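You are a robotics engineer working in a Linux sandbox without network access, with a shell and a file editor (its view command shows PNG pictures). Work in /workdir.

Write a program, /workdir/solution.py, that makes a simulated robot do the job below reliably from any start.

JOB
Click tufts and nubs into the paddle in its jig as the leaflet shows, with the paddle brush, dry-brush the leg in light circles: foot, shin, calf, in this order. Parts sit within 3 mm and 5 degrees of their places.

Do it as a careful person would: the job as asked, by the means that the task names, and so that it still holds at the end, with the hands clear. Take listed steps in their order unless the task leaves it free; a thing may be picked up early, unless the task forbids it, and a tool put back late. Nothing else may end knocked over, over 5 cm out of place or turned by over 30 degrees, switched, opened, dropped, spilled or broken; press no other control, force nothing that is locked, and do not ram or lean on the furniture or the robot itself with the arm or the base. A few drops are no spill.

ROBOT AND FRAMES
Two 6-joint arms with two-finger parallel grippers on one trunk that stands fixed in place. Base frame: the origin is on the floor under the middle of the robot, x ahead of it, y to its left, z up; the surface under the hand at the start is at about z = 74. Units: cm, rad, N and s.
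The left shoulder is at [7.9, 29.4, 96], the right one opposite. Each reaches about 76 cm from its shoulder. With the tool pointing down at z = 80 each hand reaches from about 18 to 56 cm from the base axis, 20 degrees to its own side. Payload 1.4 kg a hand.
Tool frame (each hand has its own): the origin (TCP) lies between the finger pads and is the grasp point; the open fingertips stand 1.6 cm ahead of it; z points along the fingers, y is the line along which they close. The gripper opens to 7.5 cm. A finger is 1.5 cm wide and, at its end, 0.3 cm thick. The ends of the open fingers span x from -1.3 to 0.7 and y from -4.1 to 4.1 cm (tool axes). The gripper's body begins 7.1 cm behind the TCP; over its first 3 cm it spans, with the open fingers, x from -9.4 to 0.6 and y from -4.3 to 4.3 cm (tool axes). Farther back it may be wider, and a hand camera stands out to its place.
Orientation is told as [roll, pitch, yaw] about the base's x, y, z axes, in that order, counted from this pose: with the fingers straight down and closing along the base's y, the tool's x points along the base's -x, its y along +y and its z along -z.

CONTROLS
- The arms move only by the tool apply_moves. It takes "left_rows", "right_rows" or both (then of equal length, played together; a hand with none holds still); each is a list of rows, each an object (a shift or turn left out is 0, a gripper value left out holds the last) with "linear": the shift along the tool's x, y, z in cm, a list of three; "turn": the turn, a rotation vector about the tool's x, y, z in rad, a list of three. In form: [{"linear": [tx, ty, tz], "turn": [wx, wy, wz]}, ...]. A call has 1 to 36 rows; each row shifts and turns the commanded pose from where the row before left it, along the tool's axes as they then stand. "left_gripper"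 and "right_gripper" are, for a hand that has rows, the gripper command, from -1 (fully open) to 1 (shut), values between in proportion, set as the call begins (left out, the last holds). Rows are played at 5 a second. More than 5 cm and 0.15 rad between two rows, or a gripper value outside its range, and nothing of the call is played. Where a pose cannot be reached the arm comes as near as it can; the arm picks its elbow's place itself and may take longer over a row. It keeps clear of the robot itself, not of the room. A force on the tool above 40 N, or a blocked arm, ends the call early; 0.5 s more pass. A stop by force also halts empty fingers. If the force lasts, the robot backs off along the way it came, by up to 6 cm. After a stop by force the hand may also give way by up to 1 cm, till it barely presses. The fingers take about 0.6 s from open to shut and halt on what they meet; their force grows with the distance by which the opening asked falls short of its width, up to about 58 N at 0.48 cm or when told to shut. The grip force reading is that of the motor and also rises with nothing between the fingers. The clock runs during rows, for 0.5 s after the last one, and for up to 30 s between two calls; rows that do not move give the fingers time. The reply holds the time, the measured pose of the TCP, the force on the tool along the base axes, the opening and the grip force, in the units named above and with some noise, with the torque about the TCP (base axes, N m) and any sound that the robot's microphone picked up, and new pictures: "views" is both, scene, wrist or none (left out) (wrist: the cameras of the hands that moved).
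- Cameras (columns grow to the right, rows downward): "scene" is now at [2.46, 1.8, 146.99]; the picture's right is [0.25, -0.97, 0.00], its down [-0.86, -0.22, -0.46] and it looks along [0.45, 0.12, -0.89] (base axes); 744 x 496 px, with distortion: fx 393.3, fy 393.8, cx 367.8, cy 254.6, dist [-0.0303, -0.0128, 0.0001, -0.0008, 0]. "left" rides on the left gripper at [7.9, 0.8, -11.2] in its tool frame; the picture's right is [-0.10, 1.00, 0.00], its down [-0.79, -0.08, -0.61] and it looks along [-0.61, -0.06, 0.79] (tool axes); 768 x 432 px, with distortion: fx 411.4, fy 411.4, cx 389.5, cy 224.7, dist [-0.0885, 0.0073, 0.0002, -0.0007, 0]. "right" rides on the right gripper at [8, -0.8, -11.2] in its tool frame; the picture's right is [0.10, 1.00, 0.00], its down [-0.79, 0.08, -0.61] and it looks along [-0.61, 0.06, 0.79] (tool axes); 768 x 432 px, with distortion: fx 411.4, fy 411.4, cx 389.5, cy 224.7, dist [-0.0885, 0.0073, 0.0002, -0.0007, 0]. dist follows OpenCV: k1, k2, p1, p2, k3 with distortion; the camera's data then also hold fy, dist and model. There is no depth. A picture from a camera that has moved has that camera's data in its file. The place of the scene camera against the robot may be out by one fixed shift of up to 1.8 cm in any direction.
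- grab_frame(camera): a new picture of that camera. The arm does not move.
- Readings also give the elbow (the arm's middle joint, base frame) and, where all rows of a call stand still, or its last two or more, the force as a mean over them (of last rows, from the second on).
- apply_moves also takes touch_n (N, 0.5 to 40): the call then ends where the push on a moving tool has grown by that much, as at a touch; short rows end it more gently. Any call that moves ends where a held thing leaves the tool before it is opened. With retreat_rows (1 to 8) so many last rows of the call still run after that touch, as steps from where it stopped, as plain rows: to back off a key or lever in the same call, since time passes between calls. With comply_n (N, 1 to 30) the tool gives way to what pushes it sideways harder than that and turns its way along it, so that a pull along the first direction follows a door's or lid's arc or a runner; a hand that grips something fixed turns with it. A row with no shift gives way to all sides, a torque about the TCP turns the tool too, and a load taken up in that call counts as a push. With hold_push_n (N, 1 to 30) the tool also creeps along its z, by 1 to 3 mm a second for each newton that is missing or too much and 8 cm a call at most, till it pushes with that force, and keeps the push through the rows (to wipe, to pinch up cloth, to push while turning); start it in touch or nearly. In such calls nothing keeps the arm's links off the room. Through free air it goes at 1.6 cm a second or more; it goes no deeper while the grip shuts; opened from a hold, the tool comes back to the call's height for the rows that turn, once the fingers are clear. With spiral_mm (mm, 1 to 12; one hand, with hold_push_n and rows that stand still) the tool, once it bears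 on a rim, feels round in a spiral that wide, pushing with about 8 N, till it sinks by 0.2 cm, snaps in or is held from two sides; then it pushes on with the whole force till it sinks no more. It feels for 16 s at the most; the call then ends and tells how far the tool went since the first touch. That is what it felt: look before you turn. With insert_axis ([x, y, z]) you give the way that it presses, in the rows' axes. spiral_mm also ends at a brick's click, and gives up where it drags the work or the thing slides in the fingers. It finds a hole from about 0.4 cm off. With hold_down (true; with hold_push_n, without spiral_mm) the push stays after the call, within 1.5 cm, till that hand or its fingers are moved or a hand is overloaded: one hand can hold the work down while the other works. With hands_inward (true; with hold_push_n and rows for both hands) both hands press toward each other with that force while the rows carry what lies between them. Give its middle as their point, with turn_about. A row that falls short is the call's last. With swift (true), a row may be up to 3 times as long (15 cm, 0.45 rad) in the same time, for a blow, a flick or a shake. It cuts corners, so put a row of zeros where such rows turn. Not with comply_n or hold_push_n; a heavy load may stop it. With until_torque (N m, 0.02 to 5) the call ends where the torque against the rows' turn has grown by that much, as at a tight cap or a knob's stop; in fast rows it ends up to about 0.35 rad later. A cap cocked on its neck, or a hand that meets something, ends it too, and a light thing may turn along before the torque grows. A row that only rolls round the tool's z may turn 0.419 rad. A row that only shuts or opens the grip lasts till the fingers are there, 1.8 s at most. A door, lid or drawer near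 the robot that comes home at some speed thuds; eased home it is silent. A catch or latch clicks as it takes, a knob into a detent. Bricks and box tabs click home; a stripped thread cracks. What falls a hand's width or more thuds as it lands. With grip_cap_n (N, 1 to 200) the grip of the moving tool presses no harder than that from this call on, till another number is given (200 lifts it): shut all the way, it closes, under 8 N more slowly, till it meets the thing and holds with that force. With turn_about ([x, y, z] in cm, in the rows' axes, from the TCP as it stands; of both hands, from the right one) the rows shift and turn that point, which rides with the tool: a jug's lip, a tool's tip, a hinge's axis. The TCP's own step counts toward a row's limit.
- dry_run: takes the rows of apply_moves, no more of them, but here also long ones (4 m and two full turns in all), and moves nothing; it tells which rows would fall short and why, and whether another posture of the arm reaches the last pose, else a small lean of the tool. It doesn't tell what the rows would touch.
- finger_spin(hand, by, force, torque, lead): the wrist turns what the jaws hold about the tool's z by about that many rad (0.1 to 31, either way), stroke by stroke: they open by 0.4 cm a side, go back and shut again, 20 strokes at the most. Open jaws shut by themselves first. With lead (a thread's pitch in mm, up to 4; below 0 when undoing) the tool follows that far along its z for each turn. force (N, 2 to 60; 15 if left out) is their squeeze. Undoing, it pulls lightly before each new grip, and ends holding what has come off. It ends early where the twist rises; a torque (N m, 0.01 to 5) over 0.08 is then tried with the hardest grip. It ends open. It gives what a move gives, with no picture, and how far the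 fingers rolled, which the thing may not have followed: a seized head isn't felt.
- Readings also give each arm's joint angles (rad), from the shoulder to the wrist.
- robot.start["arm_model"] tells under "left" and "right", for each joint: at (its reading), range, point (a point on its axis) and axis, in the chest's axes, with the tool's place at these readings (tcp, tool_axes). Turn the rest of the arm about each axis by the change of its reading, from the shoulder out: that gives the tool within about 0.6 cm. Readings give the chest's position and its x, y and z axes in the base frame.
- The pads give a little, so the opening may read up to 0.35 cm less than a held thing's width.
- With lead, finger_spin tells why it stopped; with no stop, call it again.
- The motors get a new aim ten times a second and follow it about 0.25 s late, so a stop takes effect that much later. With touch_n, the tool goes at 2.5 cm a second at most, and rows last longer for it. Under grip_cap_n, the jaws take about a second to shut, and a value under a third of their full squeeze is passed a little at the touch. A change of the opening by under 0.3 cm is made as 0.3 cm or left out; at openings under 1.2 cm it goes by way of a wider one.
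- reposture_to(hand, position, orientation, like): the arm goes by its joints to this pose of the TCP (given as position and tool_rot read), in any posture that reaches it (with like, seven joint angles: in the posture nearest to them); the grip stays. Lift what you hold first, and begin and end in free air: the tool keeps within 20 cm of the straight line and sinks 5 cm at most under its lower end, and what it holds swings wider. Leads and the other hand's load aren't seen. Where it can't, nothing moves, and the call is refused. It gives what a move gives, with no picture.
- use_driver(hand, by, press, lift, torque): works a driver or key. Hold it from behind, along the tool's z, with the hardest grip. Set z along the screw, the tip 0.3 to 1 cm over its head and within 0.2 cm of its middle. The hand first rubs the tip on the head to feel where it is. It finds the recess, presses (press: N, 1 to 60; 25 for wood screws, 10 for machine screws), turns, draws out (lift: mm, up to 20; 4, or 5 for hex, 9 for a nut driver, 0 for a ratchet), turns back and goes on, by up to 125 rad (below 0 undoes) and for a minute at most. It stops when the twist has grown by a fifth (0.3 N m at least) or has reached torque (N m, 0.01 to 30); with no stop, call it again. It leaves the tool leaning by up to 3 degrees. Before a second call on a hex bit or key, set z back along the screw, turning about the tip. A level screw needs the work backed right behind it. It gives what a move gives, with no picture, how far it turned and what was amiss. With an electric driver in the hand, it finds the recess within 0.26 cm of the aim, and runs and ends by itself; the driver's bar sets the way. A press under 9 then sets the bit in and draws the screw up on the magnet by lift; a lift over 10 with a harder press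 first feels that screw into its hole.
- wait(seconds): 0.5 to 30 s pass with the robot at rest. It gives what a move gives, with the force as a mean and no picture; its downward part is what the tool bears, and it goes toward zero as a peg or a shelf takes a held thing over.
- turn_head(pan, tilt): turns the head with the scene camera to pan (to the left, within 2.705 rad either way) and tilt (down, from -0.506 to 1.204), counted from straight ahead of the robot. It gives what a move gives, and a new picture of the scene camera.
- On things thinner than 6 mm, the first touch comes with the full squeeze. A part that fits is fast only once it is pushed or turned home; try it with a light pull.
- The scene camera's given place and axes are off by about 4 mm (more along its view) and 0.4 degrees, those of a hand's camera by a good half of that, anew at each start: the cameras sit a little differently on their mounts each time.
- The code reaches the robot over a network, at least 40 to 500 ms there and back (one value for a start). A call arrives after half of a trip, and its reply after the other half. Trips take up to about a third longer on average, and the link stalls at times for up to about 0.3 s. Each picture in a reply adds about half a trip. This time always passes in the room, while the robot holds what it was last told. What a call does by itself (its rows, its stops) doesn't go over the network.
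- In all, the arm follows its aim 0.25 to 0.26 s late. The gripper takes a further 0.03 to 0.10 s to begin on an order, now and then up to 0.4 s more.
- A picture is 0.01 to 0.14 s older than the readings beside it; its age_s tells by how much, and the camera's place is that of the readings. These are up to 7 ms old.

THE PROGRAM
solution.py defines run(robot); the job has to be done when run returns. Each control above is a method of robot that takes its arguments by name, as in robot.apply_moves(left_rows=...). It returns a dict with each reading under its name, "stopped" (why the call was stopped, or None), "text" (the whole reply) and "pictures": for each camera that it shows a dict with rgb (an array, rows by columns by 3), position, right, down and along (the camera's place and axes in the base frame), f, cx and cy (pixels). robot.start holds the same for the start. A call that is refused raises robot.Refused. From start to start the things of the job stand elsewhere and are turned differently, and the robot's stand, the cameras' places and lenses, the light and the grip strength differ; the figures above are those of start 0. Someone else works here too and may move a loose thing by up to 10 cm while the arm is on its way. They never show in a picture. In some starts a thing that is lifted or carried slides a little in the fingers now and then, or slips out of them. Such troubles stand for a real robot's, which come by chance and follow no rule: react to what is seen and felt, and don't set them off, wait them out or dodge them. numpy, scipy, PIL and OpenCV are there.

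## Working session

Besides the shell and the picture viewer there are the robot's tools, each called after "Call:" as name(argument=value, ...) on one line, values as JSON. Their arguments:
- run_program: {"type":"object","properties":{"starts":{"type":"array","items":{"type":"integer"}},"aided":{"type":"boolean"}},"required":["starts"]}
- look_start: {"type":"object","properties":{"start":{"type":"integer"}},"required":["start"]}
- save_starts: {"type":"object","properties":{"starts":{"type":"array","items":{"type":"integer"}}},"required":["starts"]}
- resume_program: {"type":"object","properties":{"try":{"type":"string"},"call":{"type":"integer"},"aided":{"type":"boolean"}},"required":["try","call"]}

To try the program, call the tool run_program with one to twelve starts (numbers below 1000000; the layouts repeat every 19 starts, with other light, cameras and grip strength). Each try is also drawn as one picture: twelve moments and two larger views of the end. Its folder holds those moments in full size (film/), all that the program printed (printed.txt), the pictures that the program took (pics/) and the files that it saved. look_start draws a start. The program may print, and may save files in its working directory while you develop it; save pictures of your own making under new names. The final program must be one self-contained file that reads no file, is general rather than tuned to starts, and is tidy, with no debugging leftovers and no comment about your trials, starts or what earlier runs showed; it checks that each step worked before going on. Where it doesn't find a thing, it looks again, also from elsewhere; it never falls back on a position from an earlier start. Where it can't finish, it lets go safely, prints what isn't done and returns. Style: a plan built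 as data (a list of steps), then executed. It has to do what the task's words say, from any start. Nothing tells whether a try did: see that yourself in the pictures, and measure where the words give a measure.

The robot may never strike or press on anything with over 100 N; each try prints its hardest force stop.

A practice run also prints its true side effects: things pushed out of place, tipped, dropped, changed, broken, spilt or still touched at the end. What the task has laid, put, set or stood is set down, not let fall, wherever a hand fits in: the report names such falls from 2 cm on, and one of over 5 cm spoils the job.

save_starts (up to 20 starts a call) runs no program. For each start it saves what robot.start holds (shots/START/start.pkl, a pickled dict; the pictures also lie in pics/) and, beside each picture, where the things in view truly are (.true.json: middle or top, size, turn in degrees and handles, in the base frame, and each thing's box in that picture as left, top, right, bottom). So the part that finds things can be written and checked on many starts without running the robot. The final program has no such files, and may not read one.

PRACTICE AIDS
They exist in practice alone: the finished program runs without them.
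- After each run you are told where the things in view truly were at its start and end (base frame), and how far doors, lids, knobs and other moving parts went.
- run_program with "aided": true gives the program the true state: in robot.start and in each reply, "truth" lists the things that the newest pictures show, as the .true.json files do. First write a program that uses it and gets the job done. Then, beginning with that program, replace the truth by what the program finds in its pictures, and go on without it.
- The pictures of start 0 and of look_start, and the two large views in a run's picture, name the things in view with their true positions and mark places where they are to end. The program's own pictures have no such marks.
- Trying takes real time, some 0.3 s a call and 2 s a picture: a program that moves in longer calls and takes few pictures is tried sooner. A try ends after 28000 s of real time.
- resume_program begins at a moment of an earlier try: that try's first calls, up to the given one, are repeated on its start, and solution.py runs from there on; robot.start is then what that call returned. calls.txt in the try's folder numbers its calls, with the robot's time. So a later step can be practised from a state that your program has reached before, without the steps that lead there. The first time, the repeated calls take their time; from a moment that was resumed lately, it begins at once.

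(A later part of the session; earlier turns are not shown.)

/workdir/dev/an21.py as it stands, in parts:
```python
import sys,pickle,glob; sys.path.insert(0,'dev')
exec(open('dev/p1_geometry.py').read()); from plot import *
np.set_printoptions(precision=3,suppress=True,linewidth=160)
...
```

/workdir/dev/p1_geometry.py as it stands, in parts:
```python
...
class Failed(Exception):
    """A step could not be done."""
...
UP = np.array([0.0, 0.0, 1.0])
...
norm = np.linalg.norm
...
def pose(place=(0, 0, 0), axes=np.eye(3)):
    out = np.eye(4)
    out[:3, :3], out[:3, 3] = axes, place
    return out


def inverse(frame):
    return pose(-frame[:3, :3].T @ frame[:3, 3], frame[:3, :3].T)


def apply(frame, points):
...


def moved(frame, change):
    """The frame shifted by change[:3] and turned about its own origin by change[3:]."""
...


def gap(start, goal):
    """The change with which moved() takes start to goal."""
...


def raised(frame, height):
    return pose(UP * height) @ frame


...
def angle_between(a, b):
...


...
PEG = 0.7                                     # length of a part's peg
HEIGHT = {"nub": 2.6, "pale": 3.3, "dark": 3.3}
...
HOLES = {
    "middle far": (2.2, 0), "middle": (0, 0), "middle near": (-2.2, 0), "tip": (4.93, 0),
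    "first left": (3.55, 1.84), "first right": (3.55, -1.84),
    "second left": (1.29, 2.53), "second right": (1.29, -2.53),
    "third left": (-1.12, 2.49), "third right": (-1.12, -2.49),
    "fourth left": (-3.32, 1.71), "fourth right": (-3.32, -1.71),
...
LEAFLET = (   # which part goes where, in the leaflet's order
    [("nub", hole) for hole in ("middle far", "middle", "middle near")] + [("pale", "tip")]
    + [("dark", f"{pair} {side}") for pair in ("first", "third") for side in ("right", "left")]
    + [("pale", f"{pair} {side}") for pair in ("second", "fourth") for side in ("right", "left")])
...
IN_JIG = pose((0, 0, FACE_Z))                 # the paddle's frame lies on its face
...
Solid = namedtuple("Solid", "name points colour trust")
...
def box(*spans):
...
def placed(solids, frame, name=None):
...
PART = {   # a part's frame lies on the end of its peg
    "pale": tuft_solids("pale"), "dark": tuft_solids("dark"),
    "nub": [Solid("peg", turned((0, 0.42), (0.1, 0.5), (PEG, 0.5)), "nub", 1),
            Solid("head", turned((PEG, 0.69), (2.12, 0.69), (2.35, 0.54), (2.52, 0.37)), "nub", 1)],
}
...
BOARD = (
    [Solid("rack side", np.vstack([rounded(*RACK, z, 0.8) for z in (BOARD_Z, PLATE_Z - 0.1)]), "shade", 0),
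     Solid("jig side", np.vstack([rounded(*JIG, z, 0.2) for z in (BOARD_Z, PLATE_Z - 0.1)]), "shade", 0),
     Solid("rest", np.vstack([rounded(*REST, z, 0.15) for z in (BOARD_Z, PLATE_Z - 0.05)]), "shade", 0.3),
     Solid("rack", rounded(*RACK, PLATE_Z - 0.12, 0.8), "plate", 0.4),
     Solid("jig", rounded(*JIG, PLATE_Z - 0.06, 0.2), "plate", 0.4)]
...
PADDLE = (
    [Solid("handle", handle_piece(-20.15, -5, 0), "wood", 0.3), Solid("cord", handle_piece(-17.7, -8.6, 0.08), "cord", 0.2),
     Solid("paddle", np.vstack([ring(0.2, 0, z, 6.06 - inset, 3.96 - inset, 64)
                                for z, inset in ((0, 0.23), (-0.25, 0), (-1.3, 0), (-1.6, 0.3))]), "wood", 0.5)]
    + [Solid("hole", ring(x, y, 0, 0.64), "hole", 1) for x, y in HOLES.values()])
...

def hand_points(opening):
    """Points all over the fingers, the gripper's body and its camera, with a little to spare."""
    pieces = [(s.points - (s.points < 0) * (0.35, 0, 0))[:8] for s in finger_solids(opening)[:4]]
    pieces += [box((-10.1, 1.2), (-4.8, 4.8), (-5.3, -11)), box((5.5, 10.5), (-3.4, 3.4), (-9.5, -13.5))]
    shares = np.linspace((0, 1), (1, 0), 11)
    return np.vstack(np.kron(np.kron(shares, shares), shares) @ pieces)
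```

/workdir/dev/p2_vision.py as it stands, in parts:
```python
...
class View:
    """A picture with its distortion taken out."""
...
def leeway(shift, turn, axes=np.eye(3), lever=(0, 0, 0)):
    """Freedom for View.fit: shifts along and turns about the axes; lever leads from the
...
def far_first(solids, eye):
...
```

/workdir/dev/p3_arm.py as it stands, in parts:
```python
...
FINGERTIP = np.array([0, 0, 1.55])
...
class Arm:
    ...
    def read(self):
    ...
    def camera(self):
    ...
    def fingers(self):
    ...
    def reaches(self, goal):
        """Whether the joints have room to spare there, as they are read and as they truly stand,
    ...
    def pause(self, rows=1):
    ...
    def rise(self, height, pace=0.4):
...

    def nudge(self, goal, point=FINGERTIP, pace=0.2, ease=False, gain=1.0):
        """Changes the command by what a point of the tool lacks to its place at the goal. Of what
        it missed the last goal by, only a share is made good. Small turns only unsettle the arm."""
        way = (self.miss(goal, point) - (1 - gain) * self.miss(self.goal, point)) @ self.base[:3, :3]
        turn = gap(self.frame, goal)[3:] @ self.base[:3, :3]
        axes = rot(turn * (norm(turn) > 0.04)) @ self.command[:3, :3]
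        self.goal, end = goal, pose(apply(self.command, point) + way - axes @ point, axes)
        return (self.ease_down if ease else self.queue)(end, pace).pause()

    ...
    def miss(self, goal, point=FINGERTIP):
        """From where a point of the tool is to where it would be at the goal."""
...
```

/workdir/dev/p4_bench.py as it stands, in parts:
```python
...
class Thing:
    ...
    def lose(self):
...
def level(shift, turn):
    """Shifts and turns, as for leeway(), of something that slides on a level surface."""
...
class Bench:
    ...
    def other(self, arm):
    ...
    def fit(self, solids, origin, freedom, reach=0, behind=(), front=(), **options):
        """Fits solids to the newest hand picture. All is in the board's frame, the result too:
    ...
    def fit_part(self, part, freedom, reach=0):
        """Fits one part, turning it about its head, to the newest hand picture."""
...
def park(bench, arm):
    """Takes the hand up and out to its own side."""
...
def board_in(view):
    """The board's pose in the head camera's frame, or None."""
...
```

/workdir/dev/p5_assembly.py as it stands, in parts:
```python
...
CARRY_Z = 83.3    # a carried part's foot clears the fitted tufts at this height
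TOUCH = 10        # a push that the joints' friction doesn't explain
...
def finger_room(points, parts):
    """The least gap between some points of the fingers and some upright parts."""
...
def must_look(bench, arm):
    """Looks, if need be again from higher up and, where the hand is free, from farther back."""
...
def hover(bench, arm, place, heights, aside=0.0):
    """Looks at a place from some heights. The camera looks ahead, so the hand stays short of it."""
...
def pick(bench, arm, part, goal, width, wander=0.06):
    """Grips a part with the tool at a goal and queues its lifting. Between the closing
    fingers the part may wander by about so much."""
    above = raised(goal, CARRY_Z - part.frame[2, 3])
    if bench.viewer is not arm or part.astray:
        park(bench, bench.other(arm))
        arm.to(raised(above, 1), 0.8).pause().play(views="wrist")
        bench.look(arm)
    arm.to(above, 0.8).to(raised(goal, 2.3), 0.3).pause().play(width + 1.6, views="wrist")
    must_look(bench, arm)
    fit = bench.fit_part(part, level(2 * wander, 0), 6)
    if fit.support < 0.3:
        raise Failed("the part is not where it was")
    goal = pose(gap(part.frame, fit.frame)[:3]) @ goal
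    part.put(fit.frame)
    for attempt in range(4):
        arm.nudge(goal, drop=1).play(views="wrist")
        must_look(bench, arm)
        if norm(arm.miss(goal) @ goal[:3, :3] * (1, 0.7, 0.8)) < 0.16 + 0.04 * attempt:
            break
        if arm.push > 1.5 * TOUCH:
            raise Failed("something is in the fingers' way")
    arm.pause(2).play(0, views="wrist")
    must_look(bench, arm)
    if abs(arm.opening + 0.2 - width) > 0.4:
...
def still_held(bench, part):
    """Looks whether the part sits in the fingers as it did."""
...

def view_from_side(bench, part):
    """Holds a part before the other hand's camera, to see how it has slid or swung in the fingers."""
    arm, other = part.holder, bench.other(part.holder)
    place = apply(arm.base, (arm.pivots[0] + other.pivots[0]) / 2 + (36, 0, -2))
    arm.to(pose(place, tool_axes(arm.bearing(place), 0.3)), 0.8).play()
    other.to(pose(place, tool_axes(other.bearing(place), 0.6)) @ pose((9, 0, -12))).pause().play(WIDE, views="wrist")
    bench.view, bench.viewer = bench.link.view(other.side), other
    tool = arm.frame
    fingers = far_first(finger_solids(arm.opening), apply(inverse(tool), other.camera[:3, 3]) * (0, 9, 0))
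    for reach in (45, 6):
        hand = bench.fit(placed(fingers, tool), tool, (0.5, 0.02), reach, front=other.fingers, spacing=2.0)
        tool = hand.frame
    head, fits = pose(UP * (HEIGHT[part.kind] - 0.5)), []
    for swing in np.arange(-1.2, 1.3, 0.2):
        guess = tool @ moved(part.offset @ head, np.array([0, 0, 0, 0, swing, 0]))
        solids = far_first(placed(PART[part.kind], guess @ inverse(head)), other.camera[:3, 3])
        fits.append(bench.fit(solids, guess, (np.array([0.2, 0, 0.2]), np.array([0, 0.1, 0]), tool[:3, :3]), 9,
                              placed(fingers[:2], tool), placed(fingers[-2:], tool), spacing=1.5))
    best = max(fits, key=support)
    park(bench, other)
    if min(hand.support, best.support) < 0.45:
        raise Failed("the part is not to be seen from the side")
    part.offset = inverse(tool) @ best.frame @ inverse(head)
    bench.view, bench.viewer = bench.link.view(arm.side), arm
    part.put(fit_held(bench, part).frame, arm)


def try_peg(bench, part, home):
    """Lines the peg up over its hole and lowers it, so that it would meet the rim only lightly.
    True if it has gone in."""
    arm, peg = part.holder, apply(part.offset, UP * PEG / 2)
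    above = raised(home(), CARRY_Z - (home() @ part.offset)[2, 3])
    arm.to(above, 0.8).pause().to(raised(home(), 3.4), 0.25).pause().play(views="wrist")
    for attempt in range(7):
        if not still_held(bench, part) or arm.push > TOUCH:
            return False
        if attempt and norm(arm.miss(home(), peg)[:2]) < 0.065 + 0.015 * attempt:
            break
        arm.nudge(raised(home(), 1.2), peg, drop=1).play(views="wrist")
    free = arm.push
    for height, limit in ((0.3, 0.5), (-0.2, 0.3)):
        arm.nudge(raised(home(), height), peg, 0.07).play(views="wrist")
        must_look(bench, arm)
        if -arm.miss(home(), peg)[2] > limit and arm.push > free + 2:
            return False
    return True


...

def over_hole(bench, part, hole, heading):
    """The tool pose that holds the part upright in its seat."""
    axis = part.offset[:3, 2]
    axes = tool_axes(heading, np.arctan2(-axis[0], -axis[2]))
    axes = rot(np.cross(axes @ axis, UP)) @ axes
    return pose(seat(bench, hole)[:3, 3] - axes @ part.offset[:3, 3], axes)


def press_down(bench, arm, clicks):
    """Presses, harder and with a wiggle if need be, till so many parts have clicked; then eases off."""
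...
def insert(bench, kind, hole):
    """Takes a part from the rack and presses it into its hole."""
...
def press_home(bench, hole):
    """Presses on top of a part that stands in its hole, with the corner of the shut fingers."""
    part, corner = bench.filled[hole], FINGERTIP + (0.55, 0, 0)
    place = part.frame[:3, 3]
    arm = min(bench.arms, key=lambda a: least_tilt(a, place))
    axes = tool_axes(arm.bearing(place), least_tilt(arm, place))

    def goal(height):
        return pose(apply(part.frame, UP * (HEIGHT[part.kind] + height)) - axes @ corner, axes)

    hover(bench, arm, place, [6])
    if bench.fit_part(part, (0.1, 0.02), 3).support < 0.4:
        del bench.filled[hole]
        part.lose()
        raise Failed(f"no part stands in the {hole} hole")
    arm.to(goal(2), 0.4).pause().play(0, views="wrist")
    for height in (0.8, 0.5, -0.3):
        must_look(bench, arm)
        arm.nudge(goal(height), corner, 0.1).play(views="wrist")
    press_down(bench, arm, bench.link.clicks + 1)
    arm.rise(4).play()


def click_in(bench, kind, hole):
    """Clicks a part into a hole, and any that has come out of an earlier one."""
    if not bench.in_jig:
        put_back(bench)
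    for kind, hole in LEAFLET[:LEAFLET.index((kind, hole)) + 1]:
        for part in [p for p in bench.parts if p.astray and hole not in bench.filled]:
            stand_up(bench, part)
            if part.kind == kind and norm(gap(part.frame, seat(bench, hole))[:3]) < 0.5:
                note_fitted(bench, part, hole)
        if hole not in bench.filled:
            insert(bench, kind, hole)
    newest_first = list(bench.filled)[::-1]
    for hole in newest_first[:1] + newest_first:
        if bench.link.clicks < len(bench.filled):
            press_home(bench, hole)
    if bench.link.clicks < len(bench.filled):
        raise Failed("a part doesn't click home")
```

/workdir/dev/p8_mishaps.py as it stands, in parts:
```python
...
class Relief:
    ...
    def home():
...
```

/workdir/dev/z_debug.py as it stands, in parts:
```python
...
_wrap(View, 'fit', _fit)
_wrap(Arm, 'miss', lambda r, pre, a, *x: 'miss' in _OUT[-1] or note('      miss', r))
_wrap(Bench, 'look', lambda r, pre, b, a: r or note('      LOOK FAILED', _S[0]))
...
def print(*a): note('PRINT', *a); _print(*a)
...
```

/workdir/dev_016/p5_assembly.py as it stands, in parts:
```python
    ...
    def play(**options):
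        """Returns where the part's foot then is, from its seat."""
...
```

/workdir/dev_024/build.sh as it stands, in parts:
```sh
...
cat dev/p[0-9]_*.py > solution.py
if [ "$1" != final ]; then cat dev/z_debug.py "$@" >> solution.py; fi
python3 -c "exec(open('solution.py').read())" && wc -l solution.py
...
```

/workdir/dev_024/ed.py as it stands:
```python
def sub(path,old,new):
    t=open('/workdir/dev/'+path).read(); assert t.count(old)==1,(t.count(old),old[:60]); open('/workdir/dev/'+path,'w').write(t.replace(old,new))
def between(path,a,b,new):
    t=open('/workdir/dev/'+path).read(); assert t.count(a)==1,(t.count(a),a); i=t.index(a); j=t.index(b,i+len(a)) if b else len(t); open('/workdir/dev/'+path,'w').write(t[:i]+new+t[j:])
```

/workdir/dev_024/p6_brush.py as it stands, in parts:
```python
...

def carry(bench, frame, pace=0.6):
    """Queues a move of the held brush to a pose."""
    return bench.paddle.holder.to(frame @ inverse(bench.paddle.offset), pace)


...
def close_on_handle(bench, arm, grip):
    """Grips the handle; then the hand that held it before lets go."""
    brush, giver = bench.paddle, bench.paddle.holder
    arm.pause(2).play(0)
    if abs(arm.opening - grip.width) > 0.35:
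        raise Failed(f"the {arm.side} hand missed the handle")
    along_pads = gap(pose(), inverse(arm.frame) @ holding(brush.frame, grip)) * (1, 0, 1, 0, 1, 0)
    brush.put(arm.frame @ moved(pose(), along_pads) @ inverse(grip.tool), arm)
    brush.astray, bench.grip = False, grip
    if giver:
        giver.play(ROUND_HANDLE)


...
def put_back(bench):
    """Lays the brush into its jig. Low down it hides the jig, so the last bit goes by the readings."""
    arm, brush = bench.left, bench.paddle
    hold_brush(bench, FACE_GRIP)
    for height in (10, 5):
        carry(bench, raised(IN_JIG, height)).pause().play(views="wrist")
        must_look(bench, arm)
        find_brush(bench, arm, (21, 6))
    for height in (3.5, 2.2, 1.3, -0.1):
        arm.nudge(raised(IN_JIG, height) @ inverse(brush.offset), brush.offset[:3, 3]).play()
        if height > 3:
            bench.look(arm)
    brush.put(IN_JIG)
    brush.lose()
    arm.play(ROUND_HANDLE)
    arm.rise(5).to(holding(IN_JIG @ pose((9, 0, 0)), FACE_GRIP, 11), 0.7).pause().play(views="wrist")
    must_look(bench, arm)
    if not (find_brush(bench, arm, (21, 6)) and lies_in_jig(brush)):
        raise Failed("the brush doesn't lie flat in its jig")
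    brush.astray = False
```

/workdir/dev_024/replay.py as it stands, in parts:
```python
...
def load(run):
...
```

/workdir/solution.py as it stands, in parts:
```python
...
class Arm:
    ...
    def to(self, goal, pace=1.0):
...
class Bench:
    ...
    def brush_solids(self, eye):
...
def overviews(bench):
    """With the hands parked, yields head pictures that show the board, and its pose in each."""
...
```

```bash
cd /workdir; cat dev/p8_mishaps.py
```

```text
# ---------------------------------------------------------------- after a mishap

TILTS = (-0.6, -0.45, -0.3, -0.15, 0.1, 0.3, 0.45, 0.55, 0.65, 0.75)
MOST_LEAN = 0.6       # a part that leans no more than this gets its peg into a socket
CELLS = np.array([(x, y, z) for x, z in ((-10.55, PLATE_Z), (-3.05, PLATE_Z), (-19.3, BOARD_Z))
                  for y in (-25.25, -19.75, -14.25)])     # between the sockets, and before the rack
LOOKS = {"nub": (0.9, "nub"), "pale": (0.9, "pale", "brass"), "dark": (0.9, "dark", "lit dark", "brass"),
         "paddle": (3.5, "wood")}     # a thing's radius and colours
SURROUNDS = [Solid("floor", box((-45, 0), (-39, 51), [0]), "board", 0),
             Solid("table", box((-26, 10), (-39, 51), [TABLE_Z]), "board", 0),
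             Solid("leaflet", box((10.5, 30), (-60, 60), [110]), "card", 0)]


class Relief:
    """The heights of some solids as a map. Away from the board, clutter is assumed."""
    PITCH, CORNER, SHAPE = 0.15, (-45, -60), np.array([500, 850])

    def __init__(self, solids):
        self.heights = np.full(self.SHAPE, TABLE_Z + 9, np.float32)
        for solid in sorted(SURROUNDS + solids, key=lambda s: s.points[:, 2].max()):
            cv2.fillConvexPoly(self.heights, cv2.convexHull(self.cells(solid.points)[:, ::-1].copy()),
                               float(solid.points[:, 2].max()))

    def cells(self, points):
        return np.clip((points[:, :2] - self.CORNER) / self.PITCH, 0, self.SHAPE - 1).astype(np.int32)

    def gaps(self, points):
        return points[:, 2] - self.heights[tuple(self.cells(points).T)]

    def clears(self, tool, opening):
        return self.gaps(apply(tool, hand_points(opening))).min() > 0


def scenery(bench, without, eye=UP * 200):
    """The solids of all that is known to lie on the table, but for one thing."""
    loose = [part for part in bench.parts if not part.holder and part is not without]
    brush = bench.brush_solids(eye) if bench.in_jig and without is not bench.paddle else []
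    return [PLANK] + placed(LEG, bench.leg) + BOARD + bench.part_solids(loose, eye) + brush


def sightings(bench, view, camera, thing, height=0.8):
    """The likeliest places for a thing, at a height above what it rests on: blobs of its colours
    that the known things don't explain."""
    eye, known = camera[:3, 3], scenery(bench, thing, camera[:3, 3])
    relief, owners = Relief(known), view.paint(placed(known, inverse(camera)))[0]
    seen, expected = tone(view.rgb), tone([COLOUR[s.colour] for s in known + [PLANK]])[owners]
    seen -= np.median((seen - expected)[owners < len(known)], axis=0)
    radius, *colours = LOOKS[thing.kind]
    mismatch = np.min([unlike(seen - tone(COLOUR[colour])) for colour in colours], axis=0)
    evidence = np.maximum(0, np.minimum(unlike(seen - expected), 0.6) - mismatch)
    size = 0.7 * radius * view.focal[0] / norm(eye - thing.frame[:3, 3])
    blobs = cv2.GaussianBlur(evidence, (0, 0), size) - cv2.GaussianBlur(evidence, (0, 0), 2.5 * size)
    found = []
    for _ in range(40):
        _, strength, _, pixel = cv2.minMaxLoc(blobs)
        cv2.circle(blobs, pixel, int(4 * size), 0, -1)
        ray = camera[:3, :3] @ view.rays(pixel)
        heights = np.array([TABLE_Z, BOARD_Z, PLATE_Z, FACE_Z, SKIN_Z]) + height
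        points = eye + np.outer((heights - eye[2]) / min(ray[2], -0.05), ray)
        found += [(strength / (20 + norm(place - thing.frame[:3, 3])), place)
                  for place in points[np.abs(relief.gaps(points) - height) < 0.25]]
    return [place for _, place in sorted(found, key=lambda entry: -entry[0])]


def free_seats(bench, part):
    """Where a part's foot can go: in the rack's free sockets, and in the paddle's free holes."""
    seats = [(x, y, PLATE_Z - PEG) for x, y in SOCKETS] + [seat(bench, hole)[:3, 3] for hole in HOLES]
    others = np.array([other.frame[:3, 3] for other in bench.parts if other is not part])
    return [np.array(place) for place in seats if norm(others - place, axis=1).min() > 1]


def lying(kind, middle, heading):
    """The pose of a part on its side, with its head toward a heading."""
    return pose(middle, rot(UP * heading) @ rot([0, np.pi / 2, 0])) @ pose(-UP * HEIGHT[kind] / 2)


def foot_in(socket, axis):
    """Where the foot of a part is that leans in a socket."""
    lean = axis * (1, 1, 0)
    return socket + (UP - axis) * PEG / 2 + norm(lean) * (0.8 * UP - 0.25 * lean)


def guesses_for(bench, part):
    """Fits of a stray part to the newest hand picture: on its side, on its peg, in a seat or leaning in one."""
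    half = UP * HEIGHT[part.kind] / 2
    low, high = (sightings(bench, bench.view, bench.viewer.camera, part, height)[:2] for height in (0.8, half[2]))
    fits = []
    for guess in ([lying(part.kind, place, turn * np.pi / 8) for place in low for turn in range(16)]
                  + [pose(place - half) for place in high]):
        part.put(guess)
        fits.append(bench.fit_part(part, (np.array([0.4, 0.4, 0.03]), np.array([0.03, 0.03, 0.2])), 27))
    for free in free_seats(bench, part):
        if any(norm(free - place) < 5 for place in low + high):
            part.put(pose(free))
            fits.append(bench.fit_part(part, level(0.05, 0)))
        if any(norm(free - place) < 2.5 for place in low):
            for turn, lean in product(range(12), (0.65, 1.05)):
                axes = rot(UP * turn * np.pi / 6) @ rot([0, lean, 0])
                part.put(pose(foot_in(free, axes[:, 2]), axes))
                fits.append(bench.fit_part(part, (0.05, 0.1)))
    others = np.array([apply(other.frame, half) for other in bench.parts if other is not part])
    return [fit for fit in fits if fit.support > 0.5 and norm(others - apply(fit.frame, half), axis=1).min() > 1.2]


def seated(bench, part, frame):
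    return frame[2, 2] > 0.95 and any(norm(frame[:3, 3] - free) < 0.3 for free in free_seats(bench, part))


def find_part(bench, part):
    """Takes a hand camera to where the head camera shows something like the part, and to where
    it was. Each further look, from another side, tells between the poses that fit the one before."""
    view, board = next(overviews(bench))
    last = part.frame
    hints = [hint for hint in sightings(bench, view, inverse(board), part) if apply(inverse(bench.leg), hint)[1] < -20]
    for hint in hints[:1] + [last[:3, 3]] + hints[1:3]:
        arm = min(bench.arms, key=lambda a: norm(hint - apply(a.base, a.pivots[0])))
        fits = []
        for aside in np.array([0, 0.7, 0.2]) * (1 if arm is bench.right else -1):
            part.put(pose(hint))
            hover(bench, arm, np.clip(hint[:2], (-15, -28), (0, 0)), [5], aside)
            options = []
            for fit in fits:
                part.put(fit.frame)
                again = bench.fit_part(part, level(0.05, 0.03), 3)
                options.append((fit.support + again.support + 0.2 * seated(bench, part, fit.frame), again.frame))
            merit, frame = max(options, key=lambda option: option[0], default=(0, pose(hint)))
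            part.put(frame)
            if merit > 1.2:
                return
            fits = guesses_for(bench, part)
    part.put(last)
    raise Failed("the part is not to be seen")


def stray_grip(kind, frame, quarter, tilt):
    """The tool's pose on a part at some pose, and the width between the fingers. They close across
    the part, or on one that lies, from end to end if they are turned by an odd number of quarters."""
    axes, lies = tool_axes(heading_of(frame[:3, 2]) + quarter * np.pi / 2, tilt), abs(frame[2, 2]) < 0.7
    along, width = (HEIGHT[kind] / 2, HEIGHT[kind]) if lies and quarter % 2 else (HEIGHT[kind] - 1, WIDTH[kind])
    below = lies * (WIDTH[kind] / 2 - 0.25 - max(0.6 * np.sin(tilt), -0.8 * np.sin(tilt)))
    return pose(apply(frame, UP * along) - UP * below - axes @ FINGERTIP, axes), width


def can_go(arm, relief, tool, width):
    return relief.clears(tool, width + 1.6) and arm.reaches(tool) and arm.reaches(raised(tool, 6))


def stands(bench, relief, arm, part):
    """The ways in which an arm can come to a free socket: the foot's place and the tool's axes."""
    sockets = sorted((free for free in free_seats(bench, part) if free[2] < PLATE_Z),
                     key=lambda free: abs(norm(free - apply(arm.base, arm.pivots[0])) - 42))
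    tools = [(socket, pose(socket) @ grip_on(part.kind, arm.bearing(socket) + aside, tilt))
             for aside, socket, tilt in product((0, 0.7, -0.7, 1.4, -1.4), sockets[:3], TILTS)]
    return [(socket, tool[:3, :3]) for socket, tool in tools if can_go(arm, relief, tool, WIDTH[part.kind])]


def best_stand(ways, axis):
    """The least lean of a part whose axis is given in the tool's frame, and the way that has it."""
    leans = [max(angle_between(axes @ axis, UP), 0.2) for _, axes in ways]
    return (min(leans), ways[np.argmin(leans)]) if ways else (np.pi, None)


def stow(bench, part, socket, axes):
    """Sets the held part's peg into a socket and draws the part upright in a light grip."""
    arm, gripped = part.holder, UP * (HEIGHT[part.kind] - 1)

    def home():
        return pose(foot_in(socket, axes @ part.offset[:3, 2]) - axes @ part.offset[:3, 3], axes)

    lower_peg(bench, part, home)
    way = socket + gripped - apply(part.frame, gripped)
    part.put(pose(socket))
    try:
        arm.pause(5).shift(way, 0.04).pause().play(0, grip_cap_n=3)
    finally:
        arm.play(WIDTH[part.kind] + 1.2, grip_cap_n=200)
    arm.rise(2, 0.15).rise(5).play()


def lay_down(bench, relief, part, takers):
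    """Lays the held part down, turned so that one of some arms can lean far toward its peg."""
    arm, kind = part.holder, part.kind
    for tilt, cell, turn in product(TILTS[1:5], CELLS, sorted(np.arange(-3, 3.1, 0.25), key=abs)):
        frame, *nearly = (lying(kind, cell + UP * WIDTH[kind] / 2, heading_of(part.frame[:3, 2]) + turn + off)
                          for off in (0, -0.15, 0.15))
        axes = rot(UP * turn) @ arm.frame[:3, :3]
        tool = pose(apply(frame, UP * 1.6) - axes @ apply(part.offset, UP * 1.6), axes)
        if can_go(arm, relief, raised(tool, 0.3), arm.opening) and any(
                all(can_go(taker, relief, *stray_grip(kind, near, 0, tilt)) for near in nearly) for taker in takers):
            break
    else:
        raise Failed("there is no place for the part")
    arm.to(raised(tool, 6), 0.6).pause().to(raised(tool, 2.5), 0.3).pause().play(views="wrist")
    for height in (1, 0):
        must_look(bench, arm)
        arm.nudge(raised(tool, height)).play(views="wrist")
    part.put(frame)
    arm.play(arm.opening + 1.2)
    arm.rise(2, 0.15).rise(5).play()


def take_stray_part(bench, relief, part, ways):
    """Picks a part up with the grip that gets it most nearly upright, rather not one tried before."""
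    options = []
    for arm, quarter, tilt in product(bench.arms, range(4), TILTS):
        tool, width = stray_grip(part.kind, part.frame, quarter, tilt)
        if can_go(arm, relief, tool, width):
            lean = best_stand(ways[arm], part.frame[:3, 2] @ tool[:3, :3])[0]
            tries = sum(norm(gap(tool, old) * np.repeat([1, 5], 3)) < 1.2 for old in bench.grips_tried)
            options.append(((lean if lean < MOST_LEAN else width) + 0.1 * abs(tilt - 0.2) + tries, arm, tool, width))
    if not options:
        raise Failed("no hand gets at the part")
    _, arm, tool, width = min(options, key=lambda option: option[0])
    bench.grips_tried.append(tool)
    pick(bench, arm, part, tool, width, 0.2)


def stand_up(bench, part):
    """Gets a stray part to stand in a socket. A hand takes it leaning one way and sets it in
    leaning the other; where there is no room for that, it first lays the part down elsewhere."""
    for _ in range(6):
        if not part.holder:
            find_part(bench, part)
            if seated(bench, part, part.frame):
                part.astray = False
                return
        relief = Relief(scenery(bench, part))
        ways = {arm: stands(bench, relief, arm, part) for arm in bench.arms}
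        if not part.holder:
            take_stray_part(bench, relief, part, ways)
        lean, way = best_stand(ways[part.holder], part.offset[:3, 2])
        if lean < MOST_LEAN + 0.15:
            stow(bench, part, *way)
        else:
            lay_down(bench, relief, part, [arm for arm in bench.arms if ways[arm]])
    raise Failed("the part doesn't stand in a socket")


def find_stray_brush(bench):
    """Finds the brush with the head camera, then more closely with the left hand's."""
    arm, brush = bench.left, bench.paddle
    for view, board in overviews(bench):
        camera, last, fits = inverse(board), brush.frame, []
        for place, heading, side in product(sightings(bench, view, camera, brush, 1.6)[:3],
                                            np.arange(0, 2 * np.pi, np.pi / 16), (np.eye(3), FACE_DOWN)):
            brush.put(pose((*place[:2], FACE_Z), rot(UP * heading) @ side))
            solids, frame = placed(bench.brush_solids(camera[:3, 3]), inverse(brush.frame)), board @ brush.frame
            fits.append(view.fit(solids, frame, leeway(*level(2, 0.1), board[:3, :3]), 30, spacing=2.0))
        best = max(fits, key=support, default=None)
        if best:
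            brush.put(camera @ best.frame)
            hover(bench, arm, apply(brush.frame, (-3, 0, 0)), [10])
            if find_brush(bench, arm, (45, 12, 6), (1, 0.1)):
                return
        brush.put(last)
        clear_hands(bench)


def recover(bench):
    """Takes stock: notes what has left the hands, takes them clear and finds the board anew."""
    for thing in bench.parts + [bench.paddle]:
        if thing.holder in bench.arms and thing.holder.opening < EMPTY:
            thing.lose()
    holders = [thing.holder for thing in bench.parts + [bench.paddle]]
    for arm in sorted(bench.arms, key=lambda a: a in holders):
        if arm not in holders:
            arm.play(arm.opening + 1)
        if arm.frame[2, 3] < CARRY_Z + 5:
            arm.rise(2, 0.15).rise(5).play()
        elif arm not in holders and norm(gap(bench.left.frame, bench.right.frame)[:3]) < 20:
            arm.shift(-8 * arm.frame[:3, 2]).play()
        park(bench, arm)
    next(overviews(bench))


def let_go(bench):
    """Sets down what the hands still hold, on the rack if nothing better works, and clears them."""
    with suppress(Failed):
        recover(bench)
        if bench.paddle.holder:
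            put_back(bench)
    for thing in [t for t in bench.parts + [bench.paddle] if t.holder in bench.arms]:
        arm = thing.holder
        with suppress(Failed):
            arm.rise(5).shift((CELLS[1] - thing.frame[:3, 3]) * (1, 1, 0)).play()
            arm.rise(PLATE_Z - thing.frame[2, 3], 0.2).play(touch_n=8)
        with suppress(Failed):
            arm.play(ROUND_HANDLE)
    with suppress(Failed):
        clear_hands(bench)
```

```bash
cd /workdir; python3 - <<'E'
import sys; sys.path.insert(0,'dev')
from ed import *
sub('p1_geometry.py','def hand_points(opening):','''def finger_flank(y):
    """A finger as seen from its side, with both ends masked: only its long edges are sure."""
    flank = np.array([(0.72, y, 1.6), (-0.5, y, 1.6), (-6.75, y, -4), (0.63, y, -4)])
    ends = box((-1.6, 1.6), [y], (-0.8, 3)), box((-9, 3), [y], (-3.4, -5))
    return [Solid("flank", flank, "finger", 1)] + [Solid("end", end, "finger", 0) for end in ends]


def hand_points(opening):''')
P='p5_assembly.py'
sub(P,'arm.to(above, 0.8).to(raised(goal, 2.3), 0.3).pause()','arm.to(above, 0.8).to(raised(goal, 2.3), 0.3, ease=True).pause()')
sub(P,'arm.nudge(goal, drop=1).play','arm.nudge(goal, ease=True, gain=0.55 if attempt else 0.9).play')
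between(P,'    tool = arm.frame\n    fingers = far_first','    best = max(fits','''    tool, eye = arm.frame, other.camera[:3, 3]
    flank = finger_flank(np.sign(apply(inverse(tool), eye)[1]) * arm.opening / 2)
    for reach in (36, 6):
        hand = bench.fit(placed(flank, tool), tool, along_pads(0.5, 0.003, tool), reach, front=other.fingers, spacing=2.0)
        tool = hand.frame
    head, fits = pose(UP * (HEIGHT[part.kind] - 0.5)), []
    for swing in np.arange(-1.2, 1.3, 0.2):
        guess = tool @ moved(part.offset @ head, np.array([0, 0, 0, 0, swing, 0]))
        fits.append(bench.fit(far_first(placed(PART[part.kind], guess @ inverse(head)), eye), guess,
                              along_pads(0.2, 0.1, tool), 9, front=placed(flank[:1], tool), spacing=1.5))
''')
sub(P,'    best = max(fits, key=support)\n    park(bench, other)','    best = max(fits, key=lambda fit: fit.support * fit.samples ** 0.3)\n    park(bench, other)')
sub(P,'def view_from_side(','''def along_pads(shift, turn, tool):
    """Shifts and turns, as for leeway(), of something that slides between a tool's fingers."""
    return np.array([shift, 0, shift]), np.array([0, turn, 0]), tool[:3, :3]


def view_from_side(''')
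between(P,'def try_peg(','def over_hole','''def try_peg(bench, part, home, wary):
    """Lines the peg up over its hole and lowers it; True if it has gone in. It isn't pushed where
    it meets the rim, nor, when wary, where the part seems to have moved in the fingers."""
    arm, peg = part.holder, apply(part.offset, UP * PEG / 2)
    above = raised(home(), CARRY_Z - (home() @ part.offset)[2, 3])
    arm.to(above, 0.8).pause().to(raised(home(), 3.4), 0.25, ease=True).pause().play(views="wrist")
    for attempt in range(6):
        if (not still_held(bench, part) and wary) or arm.push > TOUCH:
            return False
        if attempt == 5 or attempt and norm(arm.miss(home(), peg)[:2]) < 0.07 + 0.02 * attempt:
            break
        arm.nudge(raised(home(), 1.2), peg, ease=True, gain=0.55 if attempt else 0.9).play(views="wrist")
    for height, gain, beside in ((0.3, 0.55, 0.2), (-0.25, 1.0, 0.0)):
        arm.nudge(raised(home(), height), peg, 0.07, gain=gain).play(views="wrist")
        must_look(bench, arm)
        lack = arm.miss(home(), peg)
        if -lack[2] > 0.45 and norm(lack[:2]) >= beside:
            return False
    return True


def lower_peg(bench, part, home):
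    """Guides the held part's peg into a hole; home() is the tool's pose once it is in."""
    arm, gripped = part.holder, part.offset
    for attempt in range(4):
        if try_peg(bench, part, home, wary=not attempt):
            return
        arm.rise(2, 0.15).rise(4)
        view_from_side(bench, part)
        room = finger_room(apply(home(), hand_points(arm.opening)), bench.filled.values())
        slid, swung = norm(gap(gripped, part.offset)[:3]), angle_between(gripped[:3, 2], part.offset[:3, 2])
        if slid > 0.2 and (swung > 0.2 or room < 0.1 or not arm.reaches(raised(home(), 2))):
            raise Failed("the part sits askew in the fingers")
        if slid < 0.2:
            part.offset = moved(gripped, gap(gripped, part.offset) * np.repeat([0.5, 0.2], 3))
    raise Failed("the peg doesn't find its hole")


''')
between(P,'    hover(bench, arm, place, [6])\n','def click_in','''    hover(bench, arm, place, [6])
    clicks, there = bench.link.clicks, bench.fit_part(part, (0.1, 0.02), 3).support > 0.4
    if there:
        arm.to(goal(2), 0.4, ease=True).pause().play(0, views="wrist")
        for height, gain in ((0.8, 0.9), (0.7, 0.55), (-0.6, 0.55)):
            must_look(bench, arm)
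            arm.nudge(goal(height), corner, 0.1, height > 0, gain).play(views="wrist")
        must_look(bench, arm)
        there = arm.miss(goal(0), corner)[2] < 0.35 or bench.link.clicks > clicks
        if there:
            press_down(bench, arm, clicks + 1)
        arm.rise(1.5, 0.15).rise(3).play()
    if not there:
        bench.filled.pop(hole).lose()
        raise Failed(f"no part stands in the {hole} hole")


''')
between(P,'    newest_first = list','        if bench.link.clicks < len','''    newest = list(bench.filled)[-1]
    suspects = sorted((h for h, part in bench.filled.items() if HEIGHT[part.kind] == HEIGHT[kind]),
                      key=lambda h: norm(np.subtract(HOLES[h], HOLES[newest])))
    for hole in suspects[:1] + suspects[:4]:
''')
sub('p6_brush.py','along_pads = gap(','slid = gap(')
sub('p6_brush.py','moved(pose(), along_pads)','moved(pose(), slid)')
E
grep -h -A8 PRESS_HOME runs/02[0-5]*/notes.txt runs/016*/notes.txt | grep " part " | awk '{printf "%s %s; ",$2,$3}'
cat > dev/an28.py <<'E'
import sys; sys.path.insert(0,'dev')
from replay import *
exec(''.join(open(f).read() for f in sorted(glob.glob('dev/p[0-9]_*.py'))))
for s in range(112,124):
    L=load(f'024_start{s}'); out=[]; n=0
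    for i,(c,k,r) in enumerate(L):
        n+=r['text'].count('snap')
        if c!='turn_head' or i<6 and out: continue
        v=View(r['pictures']['scene']); board=board_in(v)
        if board is None: out.append('%d:none'%i); continue
        S=PADDLE+sum((placed(PART[kd][1:],pose((*HOLES[h],-PEG))) for kd,h in sorted(LEAFLET[:n],key=lambda e:-HOLES[e[1]][0])),[])
        f=v.fit(S,board@IN_JIG,leeway(*level(0.3,0.05),board[:3,:3]),3,placed(BOARD,board),spacing=2.0)
        g=gap(IN_JIG,inverse(board)@f.frame); out.append('%d:%.2f(%.1f %.1f %.0f)'%(i,f.support,g[0],g[1],g[5]*57))
    print(s,*out)
E
python3 dev/an28.py
```

```text
pale 0.59; pale 0.57; dark 0.4; dark 0.43; dark 0.97; pale 0.76; nub 1.0; nub 1.0; nub 1.0; dark 0.41; dark 0.4; dark 0.97; pale 0.64; nub 0.96; nub 1.0; nub 1.0; Mishap while; Mishap while; Mishap while; Mishap while; dark 0.23; Mishap while; dark 0.9; dark 0.93; dark 0.96; dark 0.9; 112 3:0.97(-0.1 -0.0 0) 200:0.92(0.5 -0.1 2)
113 3:0.97(-0.0 -0.0 0) 17:0.97(-0.0 0.0 0) 18:0.97(-0.0 -0.0 0) 30:0.97(-0.0 0.0 0) 31:0.97(-0.0 0.0 0) 43:0.97(0.0 0.0 0) 44:0.97(0.0 0.0 0) 58:0.97(-0.0 0.0 0) 74:0.97(-0.0 -0.0 0) 87:0.97(-0.0 -0.0 0) 88:0.97(-0.0 -0.0 0) 118:0.97(0.2 0.0 1) 119:0.97(0.2 0.0 1) 132:0.97(0.2 0.0 1) 133:0.97(0.2 0.0 1) 147:0.97(0.2 0.1 1) 148:0.97(0.2 0.0 1) 161:0.97(0.2 0.1 1) 162:0.97(0.2 0.0 1) 174:0.97(0.2 0.0 1) 175:0.97(0.2 0.1 1) 188:0.97(0.2 0.1 1)
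114 3:0.97(-0.1 -0.0 0) 162:0.88(0.4 0.1 -0)
115 3:0.97(-0.1 -0.0 0) 189:0.85(0.5 -0.0 1)
116 3:0.96(-0.2 -0.0 0) 197:0.95(0.4 -0.2 5) 272:0.26(0.1 1.0 0) 279:0.26(0.1 1.0 -0) 286:0.25(0.1 1.0 -0) 293:0.26(0.1 1.0 -0) 300:0.26(0.1 1.0 0)
117 3:0.97(-0.0 -0.0 0) 105:0.85(0.5 -0.0 1) 106:0.85(0.5 -0.0 1) 119:0.94(0.5 -0.0 1) 135:0.94(0.5 -0.0 1) 223:0.83(0.5 0.0 1)
118 3:0.97(-0.0 -0.0 0) 162:0.84(0.5 0.0 -0)
119 3:0.97(-0.0 0.0 0) 154:0.87(0.5 0.0 0)
120 3:0.98(-0.1 -0.0 0) 161:0.87(0.5 0.1 -0)
121 3:0.97(-0.1 0.0 0) 158:0.84(0.5 0.1 -1)
122 3:0.97(-0.1 -0.0 0) 159:0.88(0.5 0.0 -0) 236:0.91(-0.3 0.1 -1) 237:0.92(-0.3 0.1 -1)
123 3:0.97(-0.1 0.0 0) 173:0.88(0.3 0.0 1)
```

```bash
cd /workdir; python3 - <<'E'
import sys; sys.path.insert(0,'dev')
from ed import *
sub('p3_arm.py','point=FINGERTIP, pace=0.2, ease','point=FINGERTIP, pace=0.15, ease')
sub('p5_assembly.py','3).support > 0.4\n','3).support > 0.47\n')
sub('p6_brush.py','def carry(bench, frame, pace=0.6):','def carry(bench, frame, pace=0.6, ease=False):')
sub('p6_brush.py','inverse(bench.paddle.offset), pace)','inverse(bench.paddle.offset), pace, ease)')
sub('p6_brush.py','carry(bench, raised(IN_JIG, height)).pause()','carry(bench, raised(IN_JIG, height), ease=height < 10).pause()')
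sub('p6_brush.py','brush.offset[:3, 3]).play()','brush.offset[:3, 3], ease=height > 2).play()')
sub('p8_mishaps.py','''        park(bench, arm)
    next(overviews(bench))
''','''        park(bench, arm)
    view, board = next(overviews(bench))
    if bench.in_jig:
        brush = bench.paddle
        fit = view.fit(placed(bench.brush_solids(inverse(board)[:3, 3]), inverse(brush.frame)), board @ brush.frame,
                       leeway(*level(0.3, 0.05), board[:3, :3]), 3, placed(BOARD, board), spacing=2.0)
        if fit.support < 0.5:
            brush.lose()
''')
sub('p8_mishaps.py','notes what has left the hands, takes them clear and finds the board anew.','notes what has left the hands, takes them clear, and finds board and paddle anew.')
sub('z_debug.py',"'miss' in _OUT[-1] or","'miss' in _OUT[-1] or sys._getframe(2).f_code.co_name == 'nudge' and 0 or")
E
dev/build.sh dev/r0.py dev/e8.py; python3 dev/smoke.py 025_start0:30; python3 -m pyflakes solution.py 2>/dev/null | head; cat dev/p7_leg.py; cat dev/s.py
```

```text
1829 solution.py
tion.py", line 986, in still_held
    must_look(bench, part.holder)
    ~~~~~~~~~^^^^^^^^^^^^^^^^^^^^
  File "/workdir/solution.py", line 916, in must_look
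    if not bench.look(arm):
           ~~~~~~~~~~^^^^^
  File "/workdir/solution.py", line 1766, in g
    r = f(*a, **k)
  File "/workdir/solution.py", line 684, in look
    self.view, self.viewer = self.link.view(arm.side), arm
                             ~~~~~~~~~~~~~~^^^^^^^^^^
  File "/workdir/solution.py", line 394, in view
    return View(self.reply["pictures"][camera])
                ~~~~~~~~~~~~~~~~~~~~~~^^^^^^^^
KeyError: 'left'

025_start0 2 ['== check the right hand against the board', '== check the left hand against the board', '== click a nub part into the middle far hole', 'PICK left nub [-14.30 -22.50 75.90] [-0.00 0.28 1.40]', 'INSERT 78.2 [1.99 0.08 80.47] [-0.01 0.26]', 'Traceback (most recent call last):\n  File "/workdir/solution.py", line', 'PRINT tion.py", line 986, in still_held\n    must_look(bench, part.hold']
# ---------------------------------------------------------------- brushing the leg

BRISTLES = np.array([0.5, 0, HEIGHT["pale"] - PEG])    # the middle of their ends, in the paddle's frame
CIRCLE = 5.6                                           # the label asks for over 4 cm across
LIGHT_FORCES = (2.5, 3.0, 3.0, 3.5, 3.5)               # round after round; the label allows 8 N


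def fit_leg(bench, leg, reaches):
    """Corrects where the leg lies, and how the hand stands above it, from the newest picture."""
    arm = bench.viewer
    tool, shown = arm.frame, pose()
    for reach in reaches:
        fit = bench.fit(placed(LEG, shown @ leg), tool, (1, 0.04), reach, front=bench.layers()[2], spacing=6.0)
        shown = fit.frame @ inverse(tool) @ shown
    if fit.support > 0.65:
        seen = shown @ leg
        bench.leg = pose((*seen[:2, 3], SKIN_Z), rot(UP * heading_of(seen[:3, 0])))
        arm.correct(bench.leg @ inverse(seen) @ tool)
    return fit.support > 0.65


def look_at_leg(bench):
    arm = bench.left
    bench.view, bench.viewer = bench.link.view(arm.side), arm
    return fit_leg(bench, bench.leg, (12, 6)) or fit_leg(bench, bench.leg, (33, 12, 6))


def speckle(bench, patch):
    """How speckled a patch is in the newest hand picture; bare skin is smooth."""
    steps = np.arange(-1.2, 1.3, 0.2)
    grid = np.stack(np.meshgrid(steps, steps, [0]), -1)[:, :, 0] + PATCHES[patch]
    light = bench.view.sample(bench.view.project(apply(inverse(bench.viewer.camera) @ bench.leg, grid)))[..., 0]
    return np.percentile(np.abs(np.diff(light)), 85) / light.mean()


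def brushing(bench, patch, height, aside=(0, 0)):
    """The brush's pose with its bristles level, so high above a patch and so far beside it."""
    spot = apply(bench.leg, PATCHES[patch])
    axes = rot(UP * (bench.left.bearing(spot) - 1.05)) @ FACE_DOWN
    return pose(spot + UP * height + axes @ ((*aside, 0) - BRISTLES), axes)


def find_leg(bench):
    for view, board in overviews(bench):
        bench.leg = leg_in(view, board)
        if bench.leg is not None:
            return


def hold_over_foot(bench):
    """The way between the leg and the hands' meeting place leads through here."""
    carry(bench, brushing(bench, "foot", 14, (5, 0)), 0.8).play()


def inspect(bench, patch):
    """Holds the brush aside to look at a patch; True if it is flaky."""
    for attempt in range(3):
        if attempt:
            find_leg(bench)
        carry(bench, brushing(bench, patch, 7 + 2 * attempt, (10, 6))).pause().play(views="wrist")
        if look_at_leg(bench):
            return speckle(bench, patch) > 0.06
    raise Failed("the hand camera doesn't find the leg")


def touch_skin(bench, start, sag):
    """Lowers the brush till the skin holds it back, and so learns how it is pitched in the hand."""
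    arm, brush = bench.left, bench.paddle
    for height in np.arange(2.0, -4.1, -0.5):
        arm.step_to(arm.joints_for(raised(start, height) @ inverse(brush.offset))[0] + sag)
        arm.pause().play()
        reached = apply(brush.frame, BRISTLES)[2] - SKIN_Z
        if reached - height > 0.45:
            lever = np.cross(arm.frame[:3, 1], apply(brush.frame, BRISTLES) - arm.frame[:3, 3])[2]
            brush.offset = pose(axes=rot([0, -reached / lever, 0])) @ brush.offset
            return
    raise Failed("the bristles don't meet the skin")


def brush_patch(bench, patch):
    """Brushes a patch in circles till its flakes are gone."""
    arm, brush = bench.left, bench.paddle

    def on_circle(angle, height=0.0):
        return pose(rot(UP * angle)[:, 0] * CIRCLE / 2) @ brushing(bench, patch, height)

    hold_brush(bench, BACK_GRIP)
    inspect(bench, patch)
    for force in LIGHT_FORCES:
        carry(bench, on_circle(0, 5)).pause()
        carry(bench, on_circle(0, 3), 0.3).pause().play(views="wrist")
        if not look_at_leg(bench):
            arm.rise(4)
            inspect(bench, patch)
            continue
        sag = arm.aim - arm.joints
        touch_skin(bench, on_circle(0), sag)
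        for angle in np.linspace(0, 8 * np.pi, 72):
            push = force * (0.5 * rot(UP * angle)[:, 1] - UP)
            arm.step_to(arm.joints_for(on_circle(angle) @ inverse(brush.offset))[0] + sag
                        + arm.strain(push, apply(brush.offset, BRISTLES)))
        arm.play()
        arm.rise(5)
        if not inspect(bench, patch):
            return
    raise Failed("the flakes don't come off")


import sys,re,glob
# summary of assembly per run
for d in sorted(glob.glob(f'/workdir/runs/{sys.argv[1]}_*')):
    t=open(d+'/notes.txt').read(); out=[]
    for S in t.split('== click')[1:]:
        S=S.split('\n==')[0]
        if 'INSERT ' not in S: out.append('?'); continue
        a,b=S.split('INSERT ',1); n=lambda x:len(re.findall(r'\n  #',x)); F=max([float(x) for x in re.findall(r'F\[.*?, .*?, (.*?)\]',b)] or [0])
        out.append('%s%d+%d%s/%.0f%s'%(re.search(r'PICK (.)',a)[1],n(a),n(b),'S'*b.count('first touch'),F,'' if 'snap' in b else '!#'+(re.findall(r'\n  #(\d+)',b) or [''])[-1]))
    print(d.split('_')[-1],*out,'fails',t.count('LOOK FAILED'))
```

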